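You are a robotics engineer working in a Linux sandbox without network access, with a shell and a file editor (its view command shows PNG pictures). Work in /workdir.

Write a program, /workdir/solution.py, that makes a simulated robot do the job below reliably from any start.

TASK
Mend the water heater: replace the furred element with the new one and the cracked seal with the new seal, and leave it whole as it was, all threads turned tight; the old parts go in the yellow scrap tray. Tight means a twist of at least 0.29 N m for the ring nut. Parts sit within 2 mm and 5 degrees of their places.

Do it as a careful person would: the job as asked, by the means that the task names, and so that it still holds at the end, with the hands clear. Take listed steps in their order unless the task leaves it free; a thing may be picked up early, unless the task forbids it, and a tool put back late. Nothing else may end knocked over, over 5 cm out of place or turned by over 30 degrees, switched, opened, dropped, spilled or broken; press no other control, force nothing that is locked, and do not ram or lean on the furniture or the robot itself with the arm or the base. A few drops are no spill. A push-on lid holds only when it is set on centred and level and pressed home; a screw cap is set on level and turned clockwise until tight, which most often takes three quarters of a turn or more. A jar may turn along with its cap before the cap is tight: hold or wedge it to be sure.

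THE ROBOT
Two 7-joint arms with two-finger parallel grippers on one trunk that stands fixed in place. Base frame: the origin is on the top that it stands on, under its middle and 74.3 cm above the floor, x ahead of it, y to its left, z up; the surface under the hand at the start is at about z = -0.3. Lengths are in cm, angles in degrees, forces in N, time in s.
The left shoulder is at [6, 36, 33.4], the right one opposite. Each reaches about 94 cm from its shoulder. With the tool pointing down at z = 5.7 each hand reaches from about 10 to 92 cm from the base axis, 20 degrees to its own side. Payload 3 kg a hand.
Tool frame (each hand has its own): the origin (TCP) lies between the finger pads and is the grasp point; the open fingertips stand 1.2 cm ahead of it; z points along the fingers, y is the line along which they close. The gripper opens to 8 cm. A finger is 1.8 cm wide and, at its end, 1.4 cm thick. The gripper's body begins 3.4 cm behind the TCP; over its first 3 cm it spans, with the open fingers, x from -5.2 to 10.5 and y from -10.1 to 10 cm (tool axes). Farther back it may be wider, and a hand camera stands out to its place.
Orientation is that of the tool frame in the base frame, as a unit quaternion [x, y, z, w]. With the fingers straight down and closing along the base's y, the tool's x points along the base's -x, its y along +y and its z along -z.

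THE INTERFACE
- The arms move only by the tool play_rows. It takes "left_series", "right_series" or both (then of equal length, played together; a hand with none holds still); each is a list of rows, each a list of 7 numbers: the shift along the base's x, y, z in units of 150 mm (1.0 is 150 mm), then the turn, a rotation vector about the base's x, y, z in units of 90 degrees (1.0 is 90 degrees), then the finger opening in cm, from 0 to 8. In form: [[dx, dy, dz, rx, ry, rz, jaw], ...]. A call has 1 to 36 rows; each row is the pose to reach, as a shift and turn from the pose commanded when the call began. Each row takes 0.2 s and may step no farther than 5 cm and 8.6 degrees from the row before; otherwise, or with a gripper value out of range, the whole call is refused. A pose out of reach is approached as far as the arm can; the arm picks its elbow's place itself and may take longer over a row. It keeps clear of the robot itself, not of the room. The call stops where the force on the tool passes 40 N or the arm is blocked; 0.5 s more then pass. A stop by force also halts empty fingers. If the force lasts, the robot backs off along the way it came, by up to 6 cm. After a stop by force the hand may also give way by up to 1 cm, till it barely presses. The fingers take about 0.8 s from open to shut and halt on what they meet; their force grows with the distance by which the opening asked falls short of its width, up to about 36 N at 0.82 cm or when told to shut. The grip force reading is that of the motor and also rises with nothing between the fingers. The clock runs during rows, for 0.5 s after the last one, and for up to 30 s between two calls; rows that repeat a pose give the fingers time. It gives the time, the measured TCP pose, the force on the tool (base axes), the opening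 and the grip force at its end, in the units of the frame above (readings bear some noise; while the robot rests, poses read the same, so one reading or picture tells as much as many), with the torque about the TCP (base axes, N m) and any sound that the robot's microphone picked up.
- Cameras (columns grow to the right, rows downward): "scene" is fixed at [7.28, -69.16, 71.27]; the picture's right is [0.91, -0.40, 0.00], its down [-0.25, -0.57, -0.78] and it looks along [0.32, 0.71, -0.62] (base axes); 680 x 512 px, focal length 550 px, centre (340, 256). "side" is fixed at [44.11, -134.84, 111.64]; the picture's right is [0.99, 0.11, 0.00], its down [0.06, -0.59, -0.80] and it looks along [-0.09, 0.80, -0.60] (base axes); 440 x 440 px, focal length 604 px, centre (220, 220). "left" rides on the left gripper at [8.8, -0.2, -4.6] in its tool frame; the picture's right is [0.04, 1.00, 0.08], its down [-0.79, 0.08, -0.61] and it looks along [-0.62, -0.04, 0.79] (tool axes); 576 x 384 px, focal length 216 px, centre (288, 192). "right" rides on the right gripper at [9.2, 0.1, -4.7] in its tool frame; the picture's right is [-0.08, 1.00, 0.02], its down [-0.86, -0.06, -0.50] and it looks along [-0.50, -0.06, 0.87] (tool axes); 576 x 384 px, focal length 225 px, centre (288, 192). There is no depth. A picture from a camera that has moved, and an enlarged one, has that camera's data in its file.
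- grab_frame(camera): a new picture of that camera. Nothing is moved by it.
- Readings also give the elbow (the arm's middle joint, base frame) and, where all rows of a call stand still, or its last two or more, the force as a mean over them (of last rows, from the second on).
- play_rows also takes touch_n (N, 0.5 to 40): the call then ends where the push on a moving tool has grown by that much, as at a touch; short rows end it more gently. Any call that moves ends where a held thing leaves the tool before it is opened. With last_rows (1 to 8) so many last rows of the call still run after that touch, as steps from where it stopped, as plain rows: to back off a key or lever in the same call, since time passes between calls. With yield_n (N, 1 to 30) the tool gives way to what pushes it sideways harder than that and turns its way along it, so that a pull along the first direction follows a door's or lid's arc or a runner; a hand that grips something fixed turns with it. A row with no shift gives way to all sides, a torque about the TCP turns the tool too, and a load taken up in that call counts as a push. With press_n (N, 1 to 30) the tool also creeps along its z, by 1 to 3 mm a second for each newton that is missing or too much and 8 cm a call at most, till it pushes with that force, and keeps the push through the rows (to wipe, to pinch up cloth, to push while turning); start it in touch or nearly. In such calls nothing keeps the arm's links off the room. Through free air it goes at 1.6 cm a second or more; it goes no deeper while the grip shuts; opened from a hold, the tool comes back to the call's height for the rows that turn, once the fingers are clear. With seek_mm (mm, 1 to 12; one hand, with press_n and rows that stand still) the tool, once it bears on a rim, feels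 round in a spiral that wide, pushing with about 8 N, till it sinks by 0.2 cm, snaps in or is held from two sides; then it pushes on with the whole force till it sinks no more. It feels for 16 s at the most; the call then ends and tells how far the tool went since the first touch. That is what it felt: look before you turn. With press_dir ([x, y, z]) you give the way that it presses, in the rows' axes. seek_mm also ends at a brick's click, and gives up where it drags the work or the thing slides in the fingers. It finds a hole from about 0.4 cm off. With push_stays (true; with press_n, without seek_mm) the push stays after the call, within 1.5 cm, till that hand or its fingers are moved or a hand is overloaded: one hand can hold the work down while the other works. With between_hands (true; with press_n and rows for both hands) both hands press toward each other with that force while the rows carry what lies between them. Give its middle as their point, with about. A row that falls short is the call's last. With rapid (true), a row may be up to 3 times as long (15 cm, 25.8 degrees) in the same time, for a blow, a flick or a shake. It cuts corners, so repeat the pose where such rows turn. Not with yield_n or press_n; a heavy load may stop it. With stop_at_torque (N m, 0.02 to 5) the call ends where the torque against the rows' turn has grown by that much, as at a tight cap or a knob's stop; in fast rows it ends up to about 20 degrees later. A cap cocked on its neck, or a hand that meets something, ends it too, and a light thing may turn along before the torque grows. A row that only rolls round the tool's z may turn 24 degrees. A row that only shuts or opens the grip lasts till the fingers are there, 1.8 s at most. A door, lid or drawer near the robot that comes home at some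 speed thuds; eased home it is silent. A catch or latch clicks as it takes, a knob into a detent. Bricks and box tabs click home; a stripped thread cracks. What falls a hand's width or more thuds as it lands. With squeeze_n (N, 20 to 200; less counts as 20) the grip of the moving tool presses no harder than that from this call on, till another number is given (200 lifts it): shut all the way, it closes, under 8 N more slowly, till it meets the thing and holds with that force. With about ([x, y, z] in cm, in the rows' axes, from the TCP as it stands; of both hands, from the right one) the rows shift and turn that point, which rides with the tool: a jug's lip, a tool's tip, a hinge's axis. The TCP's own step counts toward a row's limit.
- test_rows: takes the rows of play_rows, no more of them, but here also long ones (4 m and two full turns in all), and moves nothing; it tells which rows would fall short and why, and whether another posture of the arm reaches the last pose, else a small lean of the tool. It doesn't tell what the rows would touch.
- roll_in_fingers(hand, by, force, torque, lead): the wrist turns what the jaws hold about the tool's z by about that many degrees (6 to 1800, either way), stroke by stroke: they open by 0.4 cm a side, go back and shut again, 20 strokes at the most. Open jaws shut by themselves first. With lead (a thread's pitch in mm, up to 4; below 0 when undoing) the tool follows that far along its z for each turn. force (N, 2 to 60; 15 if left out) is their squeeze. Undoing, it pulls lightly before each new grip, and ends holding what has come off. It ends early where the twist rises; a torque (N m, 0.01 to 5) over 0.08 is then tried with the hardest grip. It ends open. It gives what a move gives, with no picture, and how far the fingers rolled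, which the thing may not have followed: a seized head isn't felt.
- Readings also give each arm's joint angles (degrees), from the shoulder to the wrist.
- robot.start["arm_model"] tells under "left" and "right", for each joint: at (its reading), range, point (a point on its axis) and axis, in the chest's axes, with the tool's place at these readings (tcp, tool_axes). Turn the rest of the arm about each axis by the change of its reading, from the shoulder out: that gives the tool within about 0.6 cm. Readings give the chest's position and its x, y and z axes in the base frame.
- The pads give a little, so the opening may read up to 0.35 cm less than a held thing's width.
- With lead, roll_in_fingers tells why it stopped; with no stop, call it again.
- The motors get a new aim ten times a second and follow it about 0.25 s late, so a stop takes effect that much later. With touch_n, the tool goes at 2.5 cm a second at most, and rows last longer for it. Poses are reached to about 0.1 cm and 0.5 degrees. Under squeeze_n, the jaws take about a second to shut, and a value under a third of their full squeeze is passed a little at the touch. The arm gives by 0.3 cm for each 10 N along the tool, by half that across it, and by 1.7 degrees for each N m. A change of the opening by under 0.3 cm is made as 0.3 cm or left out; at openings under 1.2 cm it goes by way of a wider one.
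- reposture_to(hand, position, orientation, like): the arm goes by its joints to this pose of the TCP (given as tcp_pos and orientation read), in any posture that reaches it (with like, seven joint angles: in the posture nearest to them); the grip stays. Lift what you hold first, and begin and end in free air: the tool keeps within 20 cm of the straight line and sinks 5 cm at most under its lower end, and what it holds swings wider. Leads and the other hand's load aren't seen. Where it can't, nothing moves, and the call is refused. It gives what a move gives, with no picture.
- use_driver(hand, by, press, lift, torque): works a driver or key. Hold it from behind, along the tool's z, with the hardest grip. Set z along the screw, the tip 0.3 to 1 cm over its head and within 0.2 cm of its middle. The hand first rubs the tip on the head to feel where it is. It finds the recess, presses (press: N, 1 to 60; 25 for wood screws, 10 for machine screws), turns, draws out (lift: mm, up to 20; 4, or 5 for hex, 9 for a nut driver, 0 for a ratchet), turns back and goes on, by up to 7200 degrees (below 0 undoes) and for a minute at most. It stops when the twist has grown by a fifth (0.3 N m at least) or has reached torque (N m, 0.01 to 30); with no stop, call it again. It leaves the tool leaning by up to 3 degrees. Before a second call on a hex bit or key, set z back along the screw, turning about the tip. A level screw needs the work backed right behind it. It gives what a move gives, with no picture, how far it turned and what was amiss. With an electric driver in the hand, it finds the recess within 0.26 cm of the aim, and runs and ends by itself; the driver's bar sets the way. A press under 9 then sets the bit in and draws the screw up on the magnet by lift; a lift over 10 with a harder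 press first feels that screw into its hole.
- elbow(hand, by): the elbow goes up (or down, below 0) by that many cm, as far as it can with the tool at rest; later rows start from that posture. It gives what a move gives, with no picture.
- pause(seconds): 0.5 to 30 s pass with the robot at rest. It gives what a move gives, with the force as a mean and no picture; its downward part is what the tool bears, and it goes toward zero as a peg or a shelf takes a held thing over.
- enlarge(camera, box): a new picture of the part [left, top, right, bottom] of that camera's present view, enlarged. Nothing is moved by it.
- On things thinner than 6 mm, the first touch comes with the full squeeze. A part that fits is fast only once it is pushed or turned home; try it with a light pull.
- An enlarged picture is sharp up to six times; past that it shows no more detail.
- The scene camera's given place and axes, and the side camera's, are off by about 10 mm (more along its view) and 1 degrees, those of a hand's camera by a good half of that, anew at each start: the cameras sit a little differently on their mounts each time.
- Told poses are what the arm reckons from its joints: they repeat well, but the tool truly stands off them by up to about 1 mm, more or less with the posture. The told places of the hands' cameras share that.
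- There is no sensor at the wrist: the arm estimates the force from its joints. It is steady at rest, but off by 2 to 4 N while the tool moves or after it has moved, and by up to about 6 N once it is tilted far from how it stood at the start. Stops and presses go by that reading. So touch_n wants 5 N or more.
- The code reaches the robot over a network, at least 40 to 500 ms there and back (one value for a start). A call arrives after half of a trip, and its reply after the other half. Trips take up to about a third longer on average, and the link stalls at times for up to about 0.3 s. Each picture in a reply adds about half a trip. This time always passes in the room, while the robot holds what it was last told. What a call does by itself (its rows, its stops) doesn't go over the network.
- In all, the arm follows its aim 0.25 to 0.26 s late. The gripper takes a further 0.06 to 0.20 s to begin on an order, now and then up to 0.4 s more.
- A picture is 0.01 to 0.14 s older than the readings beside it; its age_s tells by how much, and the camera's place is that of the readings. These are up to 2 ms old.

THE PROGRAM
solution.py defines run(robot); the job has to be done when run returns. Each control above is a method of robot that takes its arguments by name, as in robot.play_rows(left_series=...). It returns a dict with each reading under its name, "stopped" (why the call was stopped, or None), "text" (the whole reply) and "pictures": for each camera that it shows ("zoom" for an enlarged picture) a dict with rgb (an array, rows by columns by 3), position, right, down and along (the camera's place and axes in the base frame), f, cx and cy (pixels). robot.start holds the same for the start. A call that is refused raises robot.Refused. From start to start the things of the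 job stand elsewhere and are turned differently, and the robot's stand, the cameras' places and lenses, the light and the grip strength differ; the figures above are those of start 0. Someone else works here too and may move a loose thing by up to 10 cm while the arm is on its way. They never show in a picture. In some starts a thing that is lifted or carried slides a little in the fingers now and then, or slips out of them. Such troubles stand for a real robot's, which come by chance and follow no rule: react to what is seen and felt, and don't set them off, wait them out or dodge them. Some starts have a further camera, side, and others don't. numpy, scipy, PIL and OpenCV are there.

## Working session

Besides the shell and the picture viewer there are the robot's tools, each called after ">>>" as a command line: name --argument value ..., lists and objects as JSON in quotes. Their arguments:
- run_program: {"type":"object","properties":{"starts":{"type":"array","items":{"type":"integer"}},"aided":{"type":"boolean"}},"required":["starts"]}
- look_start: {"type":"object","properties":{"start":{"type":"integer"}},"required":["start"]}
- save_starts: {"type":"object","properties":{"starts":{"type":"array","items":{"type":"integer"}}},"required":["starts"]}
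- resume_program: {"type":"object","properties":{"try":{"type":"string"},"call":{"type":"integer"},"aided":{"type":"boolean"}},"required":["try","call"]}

Start 0 reads:
time: 0.0
left_tcp_pos: [59.63, 24.75, 36.66]
left_orientation: [-0.001, 1.0, 0.0, 0.0]
left_force: [0.2, 0.1, 0.3]
left_ft_torque: [0.0, 0.0, -0.04]
left_finger_gap: 7.99
left_finger_force: 0.0
left_joint angles: [7.5, -1.3, 4.4, 114.9, 0.1, 66.4, 11.9]
left_elbow: [13.3, 34.4, 65.19]
right_tcp_pos: [61.69, -27.06, 38.03]
right_orientation: [0.0, 1.0, 0.0, 0.0]
right_force: [0.0, 0.0, 0.0]
right_ft_torque: [0.0, 0.0, 0.0]
right_finger_gap: 7.99
right_finger_force: 0.1
right_joint angles: [4.5, 1.0, 4.7, 110.1, -0.1, 68.9, 9.2]
right_elbow: [14.7, -34.59, 64.9]
chest position: [0.01, 0.03, 33.39]
chest axes: [[1.0, 0.0004, 0.0], [-0.0004, 1.0, 0.0], [0.0, 0.0, 1.0]]
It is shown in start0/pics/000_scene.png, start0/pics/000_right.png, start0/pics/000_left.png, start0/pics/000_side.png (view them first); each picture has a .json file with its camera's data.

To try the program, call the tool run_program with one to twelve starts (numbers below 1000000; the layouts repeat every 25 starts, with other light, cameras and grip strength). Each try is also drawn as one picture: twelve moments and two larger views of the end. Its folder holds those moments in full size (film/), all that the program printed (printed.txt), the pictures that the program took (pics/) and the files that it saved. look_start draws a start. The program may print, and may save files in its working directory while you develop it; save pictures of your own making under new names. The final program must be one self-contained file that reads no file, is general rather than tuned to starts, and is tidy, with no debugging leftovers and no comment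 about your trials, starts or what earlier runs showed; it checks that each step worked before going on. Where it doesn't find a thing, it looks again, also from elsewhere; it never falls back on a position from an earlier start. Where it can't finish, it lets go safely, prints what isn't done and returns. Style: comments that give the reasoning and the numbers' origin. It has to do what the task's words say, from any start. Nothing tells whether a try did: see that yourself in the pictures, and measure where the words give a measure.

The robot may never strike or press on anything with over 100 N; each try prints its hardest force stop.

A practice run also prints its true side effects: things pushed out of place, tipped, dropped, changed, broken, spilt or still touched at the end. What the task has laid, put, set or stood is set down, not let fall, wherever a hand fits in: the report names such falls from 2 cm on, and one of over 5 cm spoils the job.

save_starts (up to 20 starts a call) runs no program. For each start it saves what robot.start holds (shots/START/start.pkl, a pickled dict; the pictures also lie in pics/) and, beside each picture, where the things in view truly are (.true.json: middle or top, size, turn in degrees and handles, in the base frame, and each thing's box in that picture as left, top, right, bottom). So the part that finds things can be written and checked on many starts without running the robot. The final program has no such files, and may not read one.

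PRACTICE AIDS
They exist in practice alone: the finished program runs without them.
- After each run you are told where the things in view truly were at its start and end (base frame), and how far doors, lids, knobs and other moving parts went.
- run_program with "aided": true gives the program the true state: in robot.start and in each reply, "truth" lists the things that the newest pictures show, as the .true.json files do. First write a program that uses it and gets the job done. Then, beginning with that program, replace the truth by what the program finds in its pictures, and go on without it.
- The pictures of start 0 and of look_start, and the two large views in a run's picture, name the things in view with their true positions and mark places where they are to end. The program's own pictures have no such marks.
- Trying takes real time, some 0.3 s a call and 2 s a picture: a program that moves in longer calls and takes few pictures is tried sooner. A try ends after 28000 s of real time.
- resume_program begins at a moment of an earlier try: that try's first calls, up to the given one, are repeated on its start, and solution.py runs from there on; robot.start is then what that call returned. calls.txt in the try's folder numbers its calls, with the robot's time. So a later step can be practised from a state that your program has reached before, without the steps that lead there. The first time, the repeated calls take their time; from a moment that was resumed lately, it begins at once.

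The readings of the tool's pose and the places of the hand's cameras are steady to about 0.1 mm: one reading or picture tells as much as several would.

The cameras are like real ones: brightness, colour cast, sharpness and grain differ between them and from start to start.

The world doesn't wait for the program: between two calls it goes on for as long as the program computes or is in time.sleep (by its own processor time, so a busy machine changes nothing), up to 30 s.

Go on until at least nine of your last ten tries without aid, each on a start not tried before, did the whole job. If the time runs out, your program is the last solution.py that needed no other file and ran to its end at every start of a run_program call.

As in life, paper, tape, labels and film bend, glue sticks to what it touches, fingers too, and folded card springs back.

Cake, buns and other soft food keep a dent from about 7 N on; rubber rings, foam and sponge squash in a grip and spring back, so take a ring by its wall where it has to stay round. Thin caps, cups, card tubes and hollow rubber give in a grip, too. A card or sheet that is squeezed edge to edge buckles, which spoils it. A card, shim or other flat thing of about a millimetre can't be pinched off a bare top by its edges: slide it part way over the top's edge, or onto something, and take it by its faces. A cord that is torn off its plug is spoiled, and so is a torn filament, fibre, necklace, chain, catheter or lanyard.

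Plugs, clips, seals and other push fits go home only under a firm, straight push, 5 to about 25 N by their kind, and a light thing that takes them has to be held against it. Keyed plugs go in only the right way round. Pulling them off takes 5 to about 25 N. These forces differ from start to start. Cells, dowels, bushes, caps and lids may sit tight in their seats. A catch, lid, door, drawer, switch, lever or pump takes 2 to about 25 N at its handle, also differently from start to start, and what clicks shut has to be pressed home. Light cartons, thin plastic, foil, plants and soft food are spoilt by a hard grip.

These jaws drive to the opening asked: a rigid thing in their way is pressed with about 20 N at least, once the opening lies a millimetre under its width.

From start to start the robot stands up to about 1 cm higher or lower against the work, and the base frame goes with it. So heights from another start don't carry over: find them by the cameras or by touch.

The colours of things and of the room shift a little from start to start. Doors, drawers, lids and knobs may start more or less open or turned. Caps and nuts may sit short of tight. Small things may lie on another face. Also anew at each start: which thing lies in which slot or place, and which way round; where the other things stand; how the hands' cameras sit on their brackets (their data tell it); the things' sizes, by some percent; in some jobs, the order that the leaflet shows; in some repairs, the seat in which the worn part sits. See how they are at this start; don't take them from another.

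```bash
cd /workdir && ls -laR . | head -50 && cat start0/pics/*.json; nproc; free -g; python3 -c "import cv2, scipy, numpy; print(cv2.__version__, scipy.__version__, numpy.__version__)"
```

```text
.:
total 16
drwxr-xr-x  4 agent agent 4096 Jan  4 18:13 .
drwxr-xr-x 22 root  root  4096 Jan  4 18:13 ..
drwxr-xr-x  2 agent agent 4096 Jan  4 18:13 pics
drwxr-xr-x  3 agent agent 4096 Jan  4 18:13 start0

./pics:
total 8
drwxr-xr-x 2 agent agent 4096 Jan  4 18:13 .
drwxr-xr-x 4 agent agent 4096 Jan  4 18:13 ..

./start0:
total 12
drwxr-xr-x 3 agent agent 4096 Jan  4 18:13 .
drwxr-xr-x 4 agent agent 4096 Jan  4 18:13 ..
drwxr-xr-x 2 agent agent 4096 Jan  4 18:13 pics

./start0/pics:
total 1268
drwxr-xr-x 2 agent agent   4096 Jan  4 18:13 .
drwxr-xr-x 3 agent agent   4096 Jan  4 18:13 ..
-rw-r--r-- 1 agent agent    193 Jan  1  1970 000_left.json
-rw-r--r-- 1 agent agent 270604 Jan  1  1970 000_left.png
-rw-r--r-- 1 agent agent    198 Jan  1  1970 000_right.json
-rw-r--r-- 1 agent agent 280995 Jan  1  1970 000_right.png
-rw-r--r-- 1 agent agent    195 Jan  1  1970 000_scene.json
-rw-r--r-- 1 agent agent 433923 Jan  1  1970 000_scene.png
-rw-r--r-- 1 agent agent    197 Jan  1  1970 000_side.json
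-rw-r--r-- 1 agent agent 279162 Jan  1  1970 000_side.png
{"position": [50.88, 24.49, 41.23], "right": [-0.044, 0.9959, -0.0786], "down": [0.7865, 0.083, 0.6119], "along": [0.616, -0.0349, -0.787], "f": 216.1, "cx": 288.0, "cy": 192.0, "age_s": 0.029}{"position": [52.61, -26.92, 42.82], "right": [0.0794, 0.9966, -0.0231], "down": [0.8632, -0.0572, 0.5016], "along": [0.4986, -0.0597, -0.8649], "f": 224.7, "cx": 288.0, "cy": 192.0, "age_s": 0.048}{"position": [7.28, -69.16, 71.27], "right": [0.9144, -0.4047, 0.0], "down": [-0.2524, -0.5704, -0.7816], "along": [0.3164, 0.7148, -0.6237], "f": 550.3, "cx": 340.0, "cy": 256.0, "age_s": 0.038}{"position": [44.11, -134.84, 111.64], "right": [0.9944, 0.1059, 0.0], "down": [0.0631, -0.5922, -0.8033], "along": [-0.0851, 0.7988, -0.5956], "f": 604.4, "cx": 220.0, "cy": 220.0, "age_s": 0.029}2
               total        used        free      shared  buff/cache   available
Mem:               3           0           3           0           0           3
Swap:              0           0           0
4.12.0 1.16.1 2.3.5
```

View /workdir/start0/pics/000_scene.png

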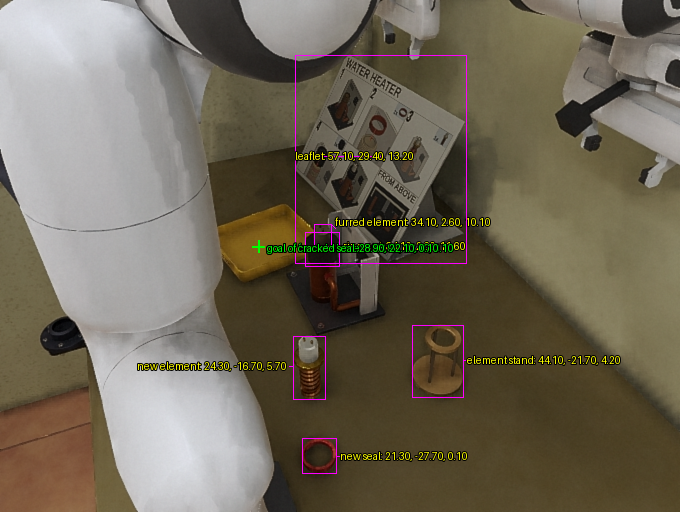

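View /workdir/start0/pics/000_right.png

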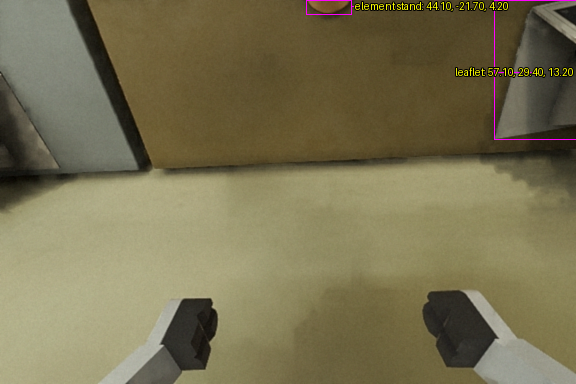

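View /workdir/start0/pics/000_left.png

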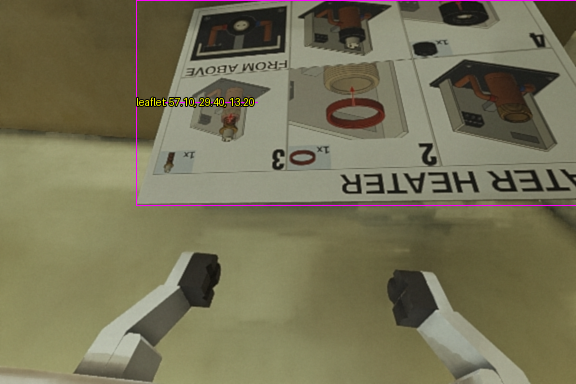

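View /workdir/start0/pics/000_side.png

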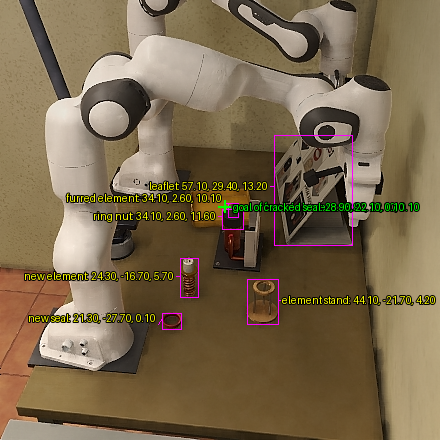

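>>> save_starts --starts '[0,1,2,3,4,5,6,7,8,9,10,11,12,13,14,15,16,17,18,19]'

```text
shots/0: start.pkl, pics/000_scene.true.json, pics/000_right.true.json, pics/000_left.true.json, pics/000_side.true.json
shots/1: start.pkl, pics/000_scene.true.json, pics/000_right.true.json, pics/000_left.true.json, pics/000_side.true.json
shots/2: start.pkl, pics/000_scene.true.json, pics/000_right.true.json, pics/000_left.true.json, pics/000_side.true.json
shots/3: start.pkl, pics/000_scene.true.json, pics/000_right.true.json, pics/000_left.true.json, pics/000_side.true.json
shots/4: start.pkl, pics/000_scene.true.json, pics/000_right.true.json, pics/000_left.true.json, pics/000_side.true.json
shots/5: start.pkl, pics/000_scene.true.json, pics/000_right.true.json, pics/000_left.true.json, pics/000_side.true.json
shots/6: start.pkl, pics/000_scene.true.json, pics/000_right.true.json, pics/000_left.true.json, pics/000_side.true.json
shots/7: start.pkl, pics/000_scene.true.json, pics/000_right.true.json, pics/000_left.true.json, pics/000_side.true.json
shots/8: start.pkl, pics/000_scene.true.json, pics/000_right.true.json, pics/000_left.true.json, pics/000_side.true.json
shots/9: start.pkl, pics/000_scene.true.json, pics/000_right.true.json, pics/000_left.true.json, pics/000_side.true.json
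shots/10: start.pkl, pics/000_scene.true.json, pics/000_right.true.json, pics/000_left.true.json, pics/000_side.true.json
shots/11: start.pkl, pics/000_scene.true.json, pics/000_right.true.json, pics/000_left.true.json, pics/000_side.true.json
shots/12: start.pkl, pics/000_scene.true.json, pics/000_right.true.json, pics/000_left.true.json, pics/000_side.true.json
shots/13: start.pkl, pics/000_scene.true.json, pics/000_right.true.json, pics/000_left.true.json, pics/000_side.true.json
shots/14: start.pkl, pics/000_scene.true.json, pics/000_right.true.json, pics/000_left.true.json, pics/000_side.true.json
shots/15: start.pkl, pics/000_scene.true.json, pics/000_right.true.json, pics/000_left.true.json, pics/000_side.true.json
shots/16: start.pkl, pics/000_scene.true.json, pics/000_right.true.json, pics/000_left.true.json, pics/000_side.true.json
shots/17: start.pkl, pics/000_scene.true.json, pics/000_right.true.json, pics/000_left.true.json, pics/000_side.true.json
shots/18: start.pkl, pics/000_scene.true.json, pics/000_right.true.json, pics/000_left.true.json, pics/000_side.true.json
shots/19: start.pkl, pics/000_scene.true.json, pics/000_right.true.json, pics/000_left.true.json, pics/000_side.true.json
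```

```bash
cd /workdir; ls -R shots | head -40; cat shots/0/pics/*scene*.true.json
```

```text
shots:
0
1
10
11
12
13
14
15
16
17
18
19
2
3
4
5
6
7
8
9

shots/0:
pics
start.pkl

shots/0/pics:
000_left.json
000_left.png
000_left.true.json
000_right.json
000_right.png
000_right.true.json
000_scene.json
000_scene.png
000_scene.true.json
000_side.json
000_side.png
000_side.true.json

{"time_s": 0.0, "things": [{"name": "new seal", "centre": [21.3, -27.7, 0.1], "size": [4.8, 4.8, 0.9], "yaw": -154.0, "tilt": 0, "foot_top_z": [-0.3, 0.6], "box": [302, 438, 336, 473]}, {"name": "new element", "centre": [24.3, -16.7, 5.7], "size": [4.7, 4.7, 12.0], "yaw": 133.0, "tilt": 0, "foot_top_z": [-0.3, 11.6], "box": [293, 336, 325, 399]}, {"name": "ring nut", "centre": [34.1, 2.6, 11.6], "size": [5.9, 5.9, 3.2], "yaw": -91.0, "tilt": 0, "foot_top_z": [10.0, 13.1], "box": [305, 232, 339, 266]}, {"name": "furred element", "centre": [34.1, 2.6, 10.1], "size": [4.7, 4.7, 12.0], "yaw": -91.0, "tilt": 0, "foot_top_z": [4.1, 16.0], "box": [314, 224, 331, 246]}, {"name": "yellow scrap tray", "top": [28.9, 22.1, 0.1], "size": [15.7, 17.8], "yaw": -80.0}, {"name": "leaflet", "centre": [57.1, 29.4, 13.2], "size": [42.7, 19.6, 27.0], "yaw": -84.0, "tilt": 0, "foot_top_z": [-0.3, 26.7], "box": [295, 55, 466, 263]}, {"name": "element stand", "centre": [44.1, -21.7, 4.2], "size": [8.2, 8.2, 9.0], "yaw": -4.0, "tilt": 0, "foot_top_z": [-0.3, 8.7], "box": [412, 325, 463, 397]}]}
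```

```bash
cd /workdir && cat > /tmp/a.py <<'E'
import json,glob,pickle
for s in range(20):
    T={}
    for f in glob.glob(f'shots/{s}/pics/*.true.json'):
        for t in json.load(open(f))['things']:
            T[t['name']]=t
    d=pickle.load(open(f'shots/{s}/start.pkl','rb'))
    print(s, d['left_tcp_pos'], d['right_tcp_pos'], list(d['pictures']), d['pictures']['scene']['position'])
    for k in sorted(T):
        t=T[k]; print('   ',k,t.get('centre',t.get('top')),t['size'],t['yaw'],t.get('tilt'),t.get('foot_top_z'), {a:b for a,b in t.items() if a not in('name','centre','top','size','yaw','tilt','foot_top_z','box')})
d=pickle.load(open(f'shots/0/start.pkl','rb'))
for k,v in d.items():
    if k!='pictures': print(k,v)
E
python3 /tmp/a.py
```

```text
0 [59.63, 24.75, 36.66] [61.69, -27.06, 38.03] ['scene', 'right', 'left', 'side'] [  7.28 -69.16  71.27]
    element stand [44.1, -21.7, 4.2] [8.2, 8.2, 9.0] -4.0 0 [-0.3, 8.7] {}
    furred element [34.1, 2.6, 10.1] [4.7, 4.7, 12.0] -91.0 0 [4.1, 16.0] {}
    leaflet [57.1, 29.4, 13.2] [42.7, 19.6, 27.0] -84.0 0 [-0.3, 26.7] {}
    new element [24.3, -16.7, 5.7] [4.7, 4.7, 12.0] 133.0 0 [-0.3, 11.6] {}
    new seal [21.3, -27.7, 0.1] [4.8, 4.8, 0.9] -154.0 0 [-0.3, 0.6] {}
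    ring nut [34.1, 2.6, 11.6] [5.9, 5.9, 3.2] -91.0 0 [10.0, 13.1] {}
    yellow scrap tray [28.9, 22.1, 0.1] [15.7, 17.8] -80.0 None None {}
1 [49.93, 33.11, 39.19] [57.29, -35.97, 38.98] ['scene', 'right', 'left', 'side'] [ 35.42 -76.06  77.1 ]
    element stand [39.5, -20.6, 4.7] [8.7, 8.7, 9.5] -76.0 0 [-0.1, 9.4] {}
    furred element [36.1, 6.6, 10.9] [4.9, 4.9, 12.7] -93.0 0 [4.6, 17.2] {}
    leaflet [57.2, 28.9, 13.2] [42.1, 19.3, 26.6] -96.0 0 [-0.1, 26.5] {}
    new element [20.0, -21.5, 6.2] [4.9, 4.9, 12.7] 8.0 0 [-0.1, 12.6] {}
    new seal [13.5, -6.8, 0.4] [5.1, 5.1, 1.0] 48.0 0 [-0.1, 0.9] {}
    ring nut [36.1, 6.6, 12.5] [6.3, 6.3, 3.4] -93.0 0 [10.8, 14.1] {}
    yellow scrap tray [27.0, 28.3, 0.3] [15.0, 17.1] -78.0 None None {}
2 [40.88, 53.32, 36.7] [62.66, -2.58, 37.59] ['scene', 'right', 'left', 'side'] [-11.94 -25.77  86.1 ]
    furred element [33.7, 8.7, 10.0] [4.7, 4.7, 12.1] -89.0 0 [3.9, 16.0] {}
    leaflet [55.5, 34.5, 12.3] [40.9, 18.8, 25.8] -89.0 0 [-0.6, 25.2] {}
    new element [17.7, 1.5, 5.5] [4.7, 4.7, 12.1] -35.0 0 [-0.6, 11.6] {}
    new seal [26.9, -3.0, -0.1] [4.9, 4.9, 0.9] -38.0 0 [-0.6, 0.3] {}
    ring nut [33.7, 8.7, 11.5] [6.0, 6.0, 3.2] -89.0 0 [9.9, 13.1] {}
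    yellow scrap tray [25.8, 29.3, -0.2] [17.0, 18.2] -85.0 None None {}
3 [58.98, 16.26, 39.22] [47.62, -28.43, 37.7] ['scene', 'right', 'left', 'side'] [ 21.77 -60.26  88.38]
    element stand [35.0, -27.1, 3.5] [7.8, 7.8, 8.6] -41.0 0 [-0.8, 7.9] {}
    furred element [32.3, -10.9, 9.2] [4.5, 4.5, 11.4] -94.0 0 [3.4, 14.9] {}
    leaflet [59.4, 20.7, 12.6] [42.2, 19.3, 26.6] -91.0 0 [-0.8, 25.9] {}
    new element [24.9, -36.5, 5.0] [4.5, 4.5, 11.4] -159.0 0 [-0.8, 10.7] {}
    new seal [21.0, -6.0, -0.3] [4.6, 4.6, 0.9] 63.0 0 [-0.8, 0.1] {}
    ring nut [32.3, -10.9, 10.6] [5.7, 5.7, 3.0] -94.0 0 [9.1, 12.1] {}
    yellow scrap tray [22.6, 15.8, -0.4] [15.0, 18.5] -69.0 None None {}
4 [46.67, 33.06, 35.17] [49.45, -13.97, 34.89] ['scene', 'right', 'left', 'side'] [ 32.12 -73.59  68.08]
    element stand [34.6, -12.1, 4.4] [8.6, 8.6, 9.5] -111.0 0 [-0.3, 9.2] {}
    furred element [33.2, 2.8, 10.6] [4.9, 4.9, 12.6] -95.0 0 [4.3, 17.0] {}
    leaflet [63.7, 34.0, 14.1] [45.5, 20.8, 28.7] -95.0 0 [-0.3, 28.4] {}
    new element [32.0, -28.8, 6.0] [4.9, 4.9, 12.6] -151.0 0 [-0.3, 12.3] {}
    new seal [20.8, 4.9, 0.2] [5.1, 5.1, 1.0] -166.0 0 [-0.3, 0.7] {}
    ring nut [33.2, 2.8, 12.2] [6.3, 6.3, 3.3] -95.0 0 [10.5, 13.9] {}
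    yellow scrap tray [35.7, 22.7, 1.2] [16.9, 18.1, 2.9] -96.0 0 [-0.3, 2.6] {}
5 [51.44, 15.2, 41.8] [55.51, -37.07, 39.64] ['scene', 'right', 'left', 'side'] [ 11.07 -75.13  67.58]
    element stand [49.3, -23.0, 4.4] [8.6, 8.6, 9.5] -99.0 0 [-0.3, 9.1] {}
    furred element [36.1, -3.3, 10.6] [4.9, 4.9, 12.6] -96.0 0 [4.3, 16.8] {}
    leaflet [65.4, 22.4, 13.7] [44.6, 20.5, 28.2] -100.0 0 [-0.3, 27.8] {}
    new element [25.9, -32.5, 5.9] [4.9, 4.9, 12.6] 44.0 0 [-0.3, 12.2] {}
    new seal [28.6, -18.9, 0.1] [5.0, 5.0, 1.0] 101.0 0 [-0.3, 0.6] {}
    ring nut [36.1, -3.3, 12.1] [6.2, 6.2, 3.3] -96.0 0 [10.5, 13.8] {}
    yellow scrap tray [42.2, 15.4, 1.1] [16.4, 17.6, 2.9] -98.0 0 [-0.3, 2.5] {}
6 [55.57, 19.82, 31.37] [49.41, -20.17, 37.12] ['scene', 'right', 'left', 'side'] [ 21.47 -62.5   72.28]
    element stand [49.2, -13.2, 3.8] [8.0, 8.0, 8.8] -128.0 0 [-0.6, 8.2] {}
    furred element [35.1, -3.1, 9.6] [4.6, 4.6, 11.8] -84.0 0 [3.7, 15.5] {}
    leaflet [56.7, 19.1, 12.6] [41.9, 19.2, 26.5] -91.0 0 [-0.6, 25.9] {}
    new element [19.6, -19.2, 5.3] [4.6, 4.6, 11.8] -44.0 0 [-0.6, 11.1] {}
    new seal [21.3, -8.4, -0.2] [4.7, 4.7, 0.9] 33.0 0 [-0.6, 0.3] {}
    ring nut [35.1, -3.1, 11.0] [5.8, 5.8, 3.1] -84.0 0 [9.5, 12.6] {}
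    yellow scrap tray [17.5, 16.4, -0.2] [14.8, 16.6] -75.0 None None {}
7 [52.99, 28.74, 41.17] [59.96, -18.81, 37.99] ['scene', 'right', 'left', 'side'] [ 48.69 -52.83  79.51]
    element stand [37.1, -27.1, 3.8] [8.4, 8.4, 9.3] -45.0 0 [-0.8, 8.5] {}
    furred element [29.3, -3.9, 9.9] [4.8, 4.8, 12.3] -95.0 0 [3.7, 16.1] {}
    leaflet [51.7, 21.5, 11.5] [38.9, 17.9, 24.6] -90.0 0 [-0.8, 23.8] {}
    new element [44.0, -16.5, 5.4] [4.8, 4.8, 12.3] 46.0 0 [-0.8, 11.5] {}
    new seal [24.4, -16.9, -0.3] [5.0, 5.0, 0.9] -119.0 0 [-0.8, 0.2] {}
    ring nut [29.3, -3.9, 11.5] [6.1, 6.1, 3.3] -95.0 0 [9.8, 13.1] {}
    yellow scrap tray [29.2, 22.1, -0.4] [17.0, 17.7] -94.0 None None {}
8 [58.34, 29.39, 39.54] [59.7, -21.15, 35.82] ['scene', 'right', 'left', 'side'] [-13.96 -26.99  95.3 ]
    element stand [49.4, -16.6, 4.5] [8.1, 8.1, 8.9] -75.0 0 [0.0, 8.9] {}
    furred element [32.2, 0.2, 10.3] [4.6, 4.6, 11.9] -83.0 0 [4.4, 16.3] {}
    leaflet [52.0, 35.8, 12.8] [40.5, 18.6, 25.6] -91.0 0 [0.0, 25.5] {}
    new element [18.9, -4.5, 5.9] [4.6, 4.6, 11.9] 65.0 0 [0.0, 11.9] {}
    new seal [29.1, -18.0, 0.5] [4.8, 4.8, 0.9] 108.0 0 [0.0, 0.9] {}
    ring nut [32.2, 0.2, 11.8] [5.9, 5.9, 3.2] -83.0 0 [10.2, 13.4] {}
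    yellow scrap tray [24.2, 17.2, 0.4] [14.6, 19.1] -77.0 None None {}
9 [48.26, 23.75, 34.3] [61.46, -33.37, 36.86] ['scene', 'right', 'left', 'side'] [-8.85  1.17 88.18]
    furred element [31.3, -7.5, 10.7] [4.9, 4.9, 12.6] -84.0 0 [4.3, 17.0] {}
    leaflet [49.8, 29.8, 12.9] [41.9, 19.2, 26.5] -93.0 0 [-0.3, 26.2] {}
    new element [48.5, -21.2, 2.0] [4.9, 4.9, 12.6] -121.0 85 [-1.9, 5.8] {}
    new seal [54.7, -8.6, 0.2] [5.1, 5.1, 1.0] 173.0 0 [-0.3, 0.7] {}
    ring nut [31.3, -7.5, 12.2] [6.3, 6.3, 3.4] -84.0 0 [10.6, 13.9] {}
    yellow scrap tray [15.7, 17.4, 0.1] [16.7, 17.8] -86.0 None None {}
10 [51.1, 44.33, 39.49] [51.23, -3.66, 36.84] ['scene', 'right', 'left', 'side'] [ 26.72 -58.2   64.14]
    element stand [39.3, -14.4, 4.1] [8.5, 8.5, 9.3] -140.0 0 [-0.6, 8.7] {}
    furred element [32.5, 6.6, 10.1] [4.8, 4.8, 12.4] -87.0 0 [4.0, 16.3] {}
    leaflet [52.1, 44.6, 12.8] [42.4, 19.5, 26.8] -86.0 0 [-0.6, 26.2] {}
    new element [52.1, -12.5, 5.6] [4.8, 4.8, 12.4] 171.0 0 [-0.6, 11.8] {}
    new seal [28.4, -7.9, -0.1] [5.0, 5.0, 1.0] -59.0 0 [-0.6, 0.4] {}
    ring nut [32.5, 6.6, 11.7] [6.1, 6.1, 3.3] -87.0 0 [10.0, 13.3] {}
    yellow scrap tray [30.5, 28.7, -0.2] [17.1, 19.1] -90.0 None None {}
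11 [51.46, 19.62, 29.93] [51.79, -29.6, 37.58] ['scene', 'right', 'left', 'side'] [ 10.25 -62.92  76.05]
    element stand [49.8, -12.4, 3.4] [7.8, 7.8, 8.6] -137.0 0 [-0.9, 7.7] {}
    furred element [36.6, -5.4, 9.0] [4.5, 4.5, 11.5] -94.0 0 [3.3, 14.8] {}
    leaflet [61.7, 23.6, 12.0] [40.8, 18.7, 25.8] -84.0 0 [-0.9, 24.9] {}
    new element [29.2, -28.7, 4.8] [4.5, 4.5, 11.5] 52.0 0 [-0.9, 10.5] {}
    new seal [26.2, -10.4, -0.5] [4.6, 4.6, 0.9] -141.0 0 [-0.9, 0.0] {}
    ring nut [36.6, -5.4, 10.5] [5.7, 5.7, 3.0] -94.0 0 [8.9, 12.0] {}
    yellow scrap tray [31.1, 18.0, 0.7] [16.8, 17.8, 3.2] -97.0 0 [-0.9, 2.3] {}
12 [50.92, 18.73, 32.28] [52.09, -31.81, 30.65] ['scene', 'right', 'left', 'side'] [  0.67 -69.23  62.8 ]
    element stand [48.4, -12.0, 4.0] [7.8, 7.8, 8.6] -144.0 0 [-0.3, 8.3] {}
    furred element [33.6, -1.5, 9.6] [4.4, 4.4, 11.4] -91.0 0 [3.9, 15.3] {}
    leaflet [57.4, 18.6, 13.9] [44.9, 20.6, 28.3] -91.0 0 [-0.3, 28.1] {}
    new element [25.8, -14.3, 5.4] [4.4, 4.4, 11.4] -24.0 0 [-0.3, 11.1] {}
    new seal [32.3, -26.8, 0.2] [4.6, 4.6, 0.9] 15.0 0 [-0.3, 0.6] {}
    ring nut [33.6, -1.5, 11.0] [5.6, 5.6, 3.0] -91.0 0 [9.5, 12.5] {}
    yellow scrap tray [34.5, 16.4, 1.4] [16.2, 19.2, 3.2] -85.0 0 [-0.3, 3.0] {}
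13 [64.9, 21.64, 36.23] [46.81, -31.73, 36.61] ['scene', 'right', 'left', 'side'] [ 17.1  -91.83 109.26]
    element stand [39.1, -21.1, 4.4] [8.4, 8.4, 9.3] -3.0 0 [-0.3, 9.0] {}
    furred element [33.4, -4.8, 10.4] [4.8, 4.8, 12.3] -85.0 0 [4.3, 16.6] {}
    leaflet [52.2, 19.8, 14.0] [45.3, 20.8, 28.6] -81.0 0 [-0.3, 28.4] {}
    new element [17.9, -28.8, 5.9] [4.8, 4.8, 12.3] -162.0 0 [-0.3, 12.1] {}
    new seal [19.1, -13.6, 0.2] [5.0, 5.0, 0.9] 47.0 0 [-0.3, 0.7] {}
    ring nut [33.4, -4.8, 12.0] [6.1, 6.1, 3.3] -85.0 0 [10.3, 13.6] {}
    yellow scrap tray [21.8, 18.1, 0.1] [15.2, 16.9] -94.0 None None {}
14 [65.42, 23.16, 33.7] [52.35, -20.91, 39.07] ['scene', 'right', 'left', 'side'] [-8.78 -0.81 88.21]
    element stand [42.1, -31.9, 4.5] [8.4, 8.4, 9.2] -75.0 0 [-0.1, 9.1] {}
    furred element [35.0, -6.9, 10.5] [4.8, 4.8, 12.2] -94.0 0 [4.4, 16.6] {}
    leaflet [60.7, 22.6, 14.2] [45.3, 20.8, 28.6] -97.0 0 [-0.1, 28.5] {}
    new element [48.7, -11.5, 6.0] [4.8, 4.8, 12.2] -179.0 0 [-0.1, 12.1] {}
    new seal [31.1, -23.4, 0.4] [4.9, 4.9, 0.9] -143.0 0 [-0.1, 0.8] {}
    ring nut [35.0, -6.9, 12.0] [6.1, 6.1, 3.2] -94.0 0 [10.4, 13.6] {}
    yellow scrap tray [35.3, 17.1, 0.3] [16.0, 17.5] -90.0 None None {}
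15 [46.21, 30.7, 35.99] [51.29, -15.55, 30.3] ['scene', 'right', 'left', 'side'] [ -0.51   3.29 106.35]
    element stand [39.8, -17.2, 3.6] [8.1, 8.1, 8.9] -120.0 0 [-0.9, 8.0] {}
    furred element [36.1, 0.6, 9.3] [4.6, 4.6, 11.8] -94.0 0 [3.5, 15.2] {}
    leaflet [58.7, 29.0, 11.5] [39.0, 17.9, 24.6] -91.0 0 [-0.9, 23.8] {}
    new element [55.6, -23.3, 5.0] [4.6, 4.6, 11.8] 136.0 0 [-0.9, 10.9] {}
    new seal [23.2, 8.3, -0.4] [4.7, 4.7, 0.9] 57.0 0 [-0.9, 0.0] {}
    ring nut [36.1, 0.6, 10.8] [5.8, 5.8, 3.1] -94.0 0 [9.3, 12.4] {}
    yellow scrap tray [30.9, 22.6, 0.5] [16.1, 18.7, 2.8] -94.0 0 [-0.9, 1.9] {}
16 [59.91, 33.52, 39.63] [59.59, -15.25, 37.49] ['scene', 'right', 'left', 'side'] [ 16.15 -57.45  65.91]
    element stand [34.7, -22.2, 4.0] [8.2, 8.2, 9.1] -54.0 0 [-0.5, 8.5] {}
    furred element [35.9, 0.0, 9.9] [4.7, 4.7, 12.0] -96.0 0 [3.9, 15.9] {}
    leaflet [63.3, 22.2, 12.5] [41.2, 18.9, 26.1] -99.0 0 [-0.5, 25.5] {}
    new element [47.1, -15.1, 5.5] [4.7, 4.7, 12.0] -144.0 0 [-0.5, 11.5] {}
    new seal [27.9, -8.4, -0.1] [4.8, 4.8, 0.9] 64.0 0 [-0.5, 0.4] {}
    ring nut [35.9, 0.0, 11.4] [6.0, 6.0, 3.2] -96.0 0 [9.8, 13.0] {}
    yellow scrap tray [34.2, 18.4, -0.2] [16.6, 17.6] -93.0 None None {}
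17 [51.17, 21.91, 38.22] [61.28, -26.22, 34.79] ['scene', 'right', 'left', 'side'] [-31.26 -33.24  75.03]
    element stand [39.3, -20.8, 4.1] [8.4, 8.4, 9.2] -101.0 0 [-0.5, 8.7] {}
    furred element [30.3, -1.7, 10.2] [4.8, 4.8, 12.3] -96.0 0 [4.0, 16.3] {}
    leaflet [56.3, 31.3, 12.5] [41.2, 18.9, 26.1] -99.0 0 [-0.5, 25.5] {}
    new element [47.8, -14.9, 5.6] [4.8, 4.8, 12.3] -89.0 0 [-0.5, 11.8] {}
    new seal [19.9, -12.7, 0.0] [4.9, 4.9, 0.9] 46.0 0 [-0.5, 0.4] {}
    ring nut [30.3, -1.7, 11.7] [6.1, 6.1, 3.3] -96.0 0 [10.1, 13.3] {}
    yellow scrap tray [28.2, 17.0, 1.1] [16.3, 20.4, 3.1] -84.0 0 [-0.5, 2.6] {}
18 [56.13, 37.54, 40.1] [64.37, -8.37, 31.26] ['scene', 'right', 'left', 'side'] [ 62.02 -51.49  73.26]
    element stand [45.2, -8.5, 4.0] [8.4, 8.4, 9.2] -126.0 0 [-0.6, 8.6] {}
    furred element [36.1, 7.1, 10.0] [4.8, 4.8, 12.2] -83.0 0 [3.9, 16.1] {}
    leaflet [60.4, 35.0, 13.3] [44.0, 20.2, 27.8] -84.0 0 [-0.6, 27.2] {}
    new element [47.5, 2.7, 5.5] [4.8, 4.8, 12.2] -148.0 0 [-0.6, 11.6] {}
    new seal [17.6, -18.4, -0.1] [4.9, 4.9, 0.9] 79.0 0 [-0.6, 0.3] {}
    ring nut [36.1, 7.1, 11.5] [6.1, 6.1, 3.2] -83.0 0 [9.9, 13.1] {}
    yellow scrap tray [30.0, 28.2, -0.2] [16.0, 18.3] -91.0 None None {}
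19 [54.58, 9.47, 40.78] [43.59, -21.11, 36.46] ['scene', 'right', 'left', 'side'] [-25.75 -32.9   82.37]
    element stand [27.1, -30.6, 4.2] [8.6, 8.6, 9.5] -18.0 0 [-0.6, 8.9] {}
    furred element [26.8, -9.5, 10.4] [4.9, 4.9, 12.6] -95.0 0 [4.1, 16.7] {}
    leaflet [50.9, 24.4, 12.9] [42.5, 19.5, 26.8] -94.0 0 [-0.6, 26.3] {}
    new element [43.6, -19.6, 1.7] [4.9, 4.9, 12.6] -141.0 85 [-1.7, 5.1] {}
    new seal [16.1, -20.5, -0.1] [5.1, 5.1, 1.0] 161.0 0 [-0.6, 0.4] {}
    ring nut [26.8, -9.5, 11.9] [6.2, 6.2, 3.3] -95.0 0 [10.3, 13.6] {}
    yellow scrap tray [24.5, 19.4, -0.2] [15.7, 18.1] -111.0 None None {}
stopped None
text time: 0.0
left_tcp_pos: [59.63, 24.75, 36.66]
left_orientation: [-0.001, 1.0, 0.0, 0.0]
left_force: [0.2, 0.1, 0.3]
left_ft_torque: [0.0, 0.0, -0.04]
left_finger_gap: 7.99
left_finger_force: 0.0
left_joint angles: [7.5, -1.3, 4.4, 114.9, 0.1, 66.4, 11.9]
left_elbow: [13.3, 34.4, 65.19]
right_tcp_pos: [61.69, -27.06, 38.03]
right_orientation: [0.0, 1.0, 0.0, 0.0]
right_force: [0.0, 0.0, 0.0]
right_ft_torque: [0.0, 0.0, 0.0]
right_finger_gap: 7.99
right_finger_force: 0.1
right_joint angles: [4.5, 1.0, 4.7, 110.1, -0.1, 68.9, 9.2]
right_elbow: [14.7, -34.59, 64.9]
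chest position: [0.01, 0.03, 33.39]
chest axes: [[1.0, 0.0004, 0.0], [-0.0004, 1.0, 0.0], [0.0, 0.0, 1.0]]
time 0.0
left_tcp_pos [59.63, 24.75, 36.66]
left_orientation [-0.001, 1.0, 0.0, 0.0]
left_force [0.2, 0.1, 0.3]
left_ft_torque [0.0, 0.0, -0.04]
left_finger_gap 7.99
left_finger_force 0.0
left_joint angles [7.5, -1.3, 4.4, 114.9, 0.1, 66.4, 11.9]
left_elbow [13.3, 34.4, 65.19]
right_tcp_pos [61.69, -27.06, 38.03]
right_orientation [0.0, 1.0, 0.0, 0.0]
right_force [0.0, 0.0, 0.0]
right_ft_torque [0.0, 0.0, 0.0]
right_finger_gap 7.99
right_finger_force 0.1
right_joint angles [4.5, 1.0, 4.7, 110.1, -0.1, 68.9, 9.2]
right_elbow [14.7, -34.59, 64.9]
chest position [0.01, 0.03, 33.39]
chest axes [[1.0, 0.0004, 0.0], [-0.0004, 1.0, 0.0], [0.0, 0.0, 1.0]]
arm_model {'left': {'at': [7.45, -1.32, 4.39, 114.92, 0.08, 66.4, 11.86], 'range': [[-164.0, 164.0], [-99.0, 99.0], [-164.0, 164.0], [6.0, 174.0], [-164.0, 164.0], [-33.0, 179.0], [-209.0, 119.0]], 'point': [[6.0, 36.0, 0.0], [6.0, 36.0, 0.0], [5.28, 36.09, 31.6], [13.35, 34.4, 31.78], [51.03, 26.51, 23.97], [51.03, 26.51, 23.97], [59.64, 24.72, 13.26]], 'axis': [[0.0, 0.0, -1.0], [0.1297, 0.9916, 0.0], [0.0228, -0.003, -0.9997], [0.2053, 0.9787, 0.0018], [-0.8969, 0.1874, 0.4005], [0.2047, 0.9788, 0.0004], [0.0001, -0.0005, 1.0]], 'slides': [False, False, False, False, False, False, False], 'tcp': [59.64, 24.72, 3.26], 'tool_axes': [[-1.0, -0.0009, 0.0001], [-0.0009, 1.0, 0.0005], [-0.0001, 0.0005, -1.0]]}, 'right': {'at': [4.48, 1.01, 4.66, 110.1, -0.11, 68.89, 9.18], 'range': [[-164.0, 164.0], [-99.0, 99.0], [-164.0, 164.0], [6.0, 174.0], [-164.0, 164.0], [-33.0, 179.0], [-209.0, 119.0]], 'point': [[6.0, -36.0, 0.0], [6.0, -36.0, 0.0], [6.55, -35.96, 31.6], [14.7, -34.65, 31.45], [53.0, -28.47, 25.33], [53.0, -28.47, 25.33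], [61.69, -27.07, 14.63]], 'axis': [[0.0, 0.0, 1.0], [-0.0781, 0.9969, 0.0], [0.0175, 0.0014, 0.9998], [-0.1589, 0.9873, 0.0014], [0.921, 0.1487, -0.36], [-0.1595, 0.9872, -0.0003], [0.0002, -0.0003, -1.0]], 'slides': [False, False, False, False, False, False, False], 'tcp': [61.69, -27.08, 4.63], 'tool_axes': [[-1.0, 0.0, -0.0002], [0.0, 1.0, -0.0003], [0.0002, -0.0003, -1.0]]}}
```

>>> save_starts --starts '[20,21,22,23,24,25,26,27,28,29,34,44,50,59,69,75,84,94,100,109]'

```text
shots/20: start.pkl, pics/000_scene.true.json, pics/000_right.true.json, pics/000_left.true.json, pics/000_side.true.json
shots/21: start.pkl, pics/000_scene.true.json, pics/000_right.true.json, pics/000_left.true.json, pics/000_side.true.json
shots/22: start.pkl, pics/000_scene.true.json, pics/000_right.true.json, pics/000_left.true.json, pics/000_side.true.json
shots/23: start.pkl, pics/000_scene.true.json, pics/000_right.true.json, pics/000_left.true.json, pics/000_side.true.json
shots/24: start.pkl, pics/000_scene.true.json, pics/000_right.true.json, pics/000_left.true.json, pics/000_side.true.json
shots/25: start.pkl, pics/000_scene.true.json, pics/000_right.true.json, pics/000_left.true.json, pics/000_side.true.json
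shots/26: start.pkl, pics/000_scene.true.json, pics/000_right.true.json, pics/000_left.true.json, pics/000_side.true.json
shots/27: start.pkl, pics/000_scene.true.json, pics/000_right.true.json, pics/000_left.true.json, pics/000_side.true.json
shots/28: start.pkl, pics/000_scene.true.json, pics/000_right.true.json, pics/000_left.true.json, pics/000_side.true.json
shots/29: start.pkl, pics/000_scene.true.json, pics/000_right.true.json, pics/000_left.true.json, pics/000_side.true.json
shots/34: start.pkl, pics/000_scene.true.json, pics/000_right.true.json, pics/000_left.true.json, pics/000_side.true.json
shots/44: start.pkl, pics/000_scene.true.json, pics/000_right.true.json, pics/000_left.true.json, pics/000_side.true.json
shots/50: start.pkl, pics/000_scene.true.json, pics/000_right.true.json, pics/000_left.true.json, pics/000_side.true.json
shots/59: start.pkl, pics/000_scene.true.json, pics/000_right.true.json, pics/000_left.true.json, pics/000_side.true.json
shots/69: start.pkl, pics/000_scene.true.json, pics/000_right.true.json, pics/000_left.true.json, pics/000_side.true.json
shots/75: start.pkl, pics/000_scene.true.json, pics/000_right.true.json, pics/000_left.true.json, pics/000_side.true.json
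shots/84: start.pkl, pics/000_scene.true.json, pics/000_right.true.json, pics/000_left.true.json, pics/000_side.true.json
shots/94: start.pkl, pics/000_scene.true.json, pics/000_right.true.json, pics/000_left.true.json, pics/000_side.true.json
shots/100: start.pkl, pics/000_scene.true.json, pics/000_right.true.json, pics/000_left.true.json, pics/000_side.true.json
shots/109: start.pkl, pics/000_scene.true.json, pics/000_right.true.json, pics/000_left.true.json, pics/000_side.true.json
```

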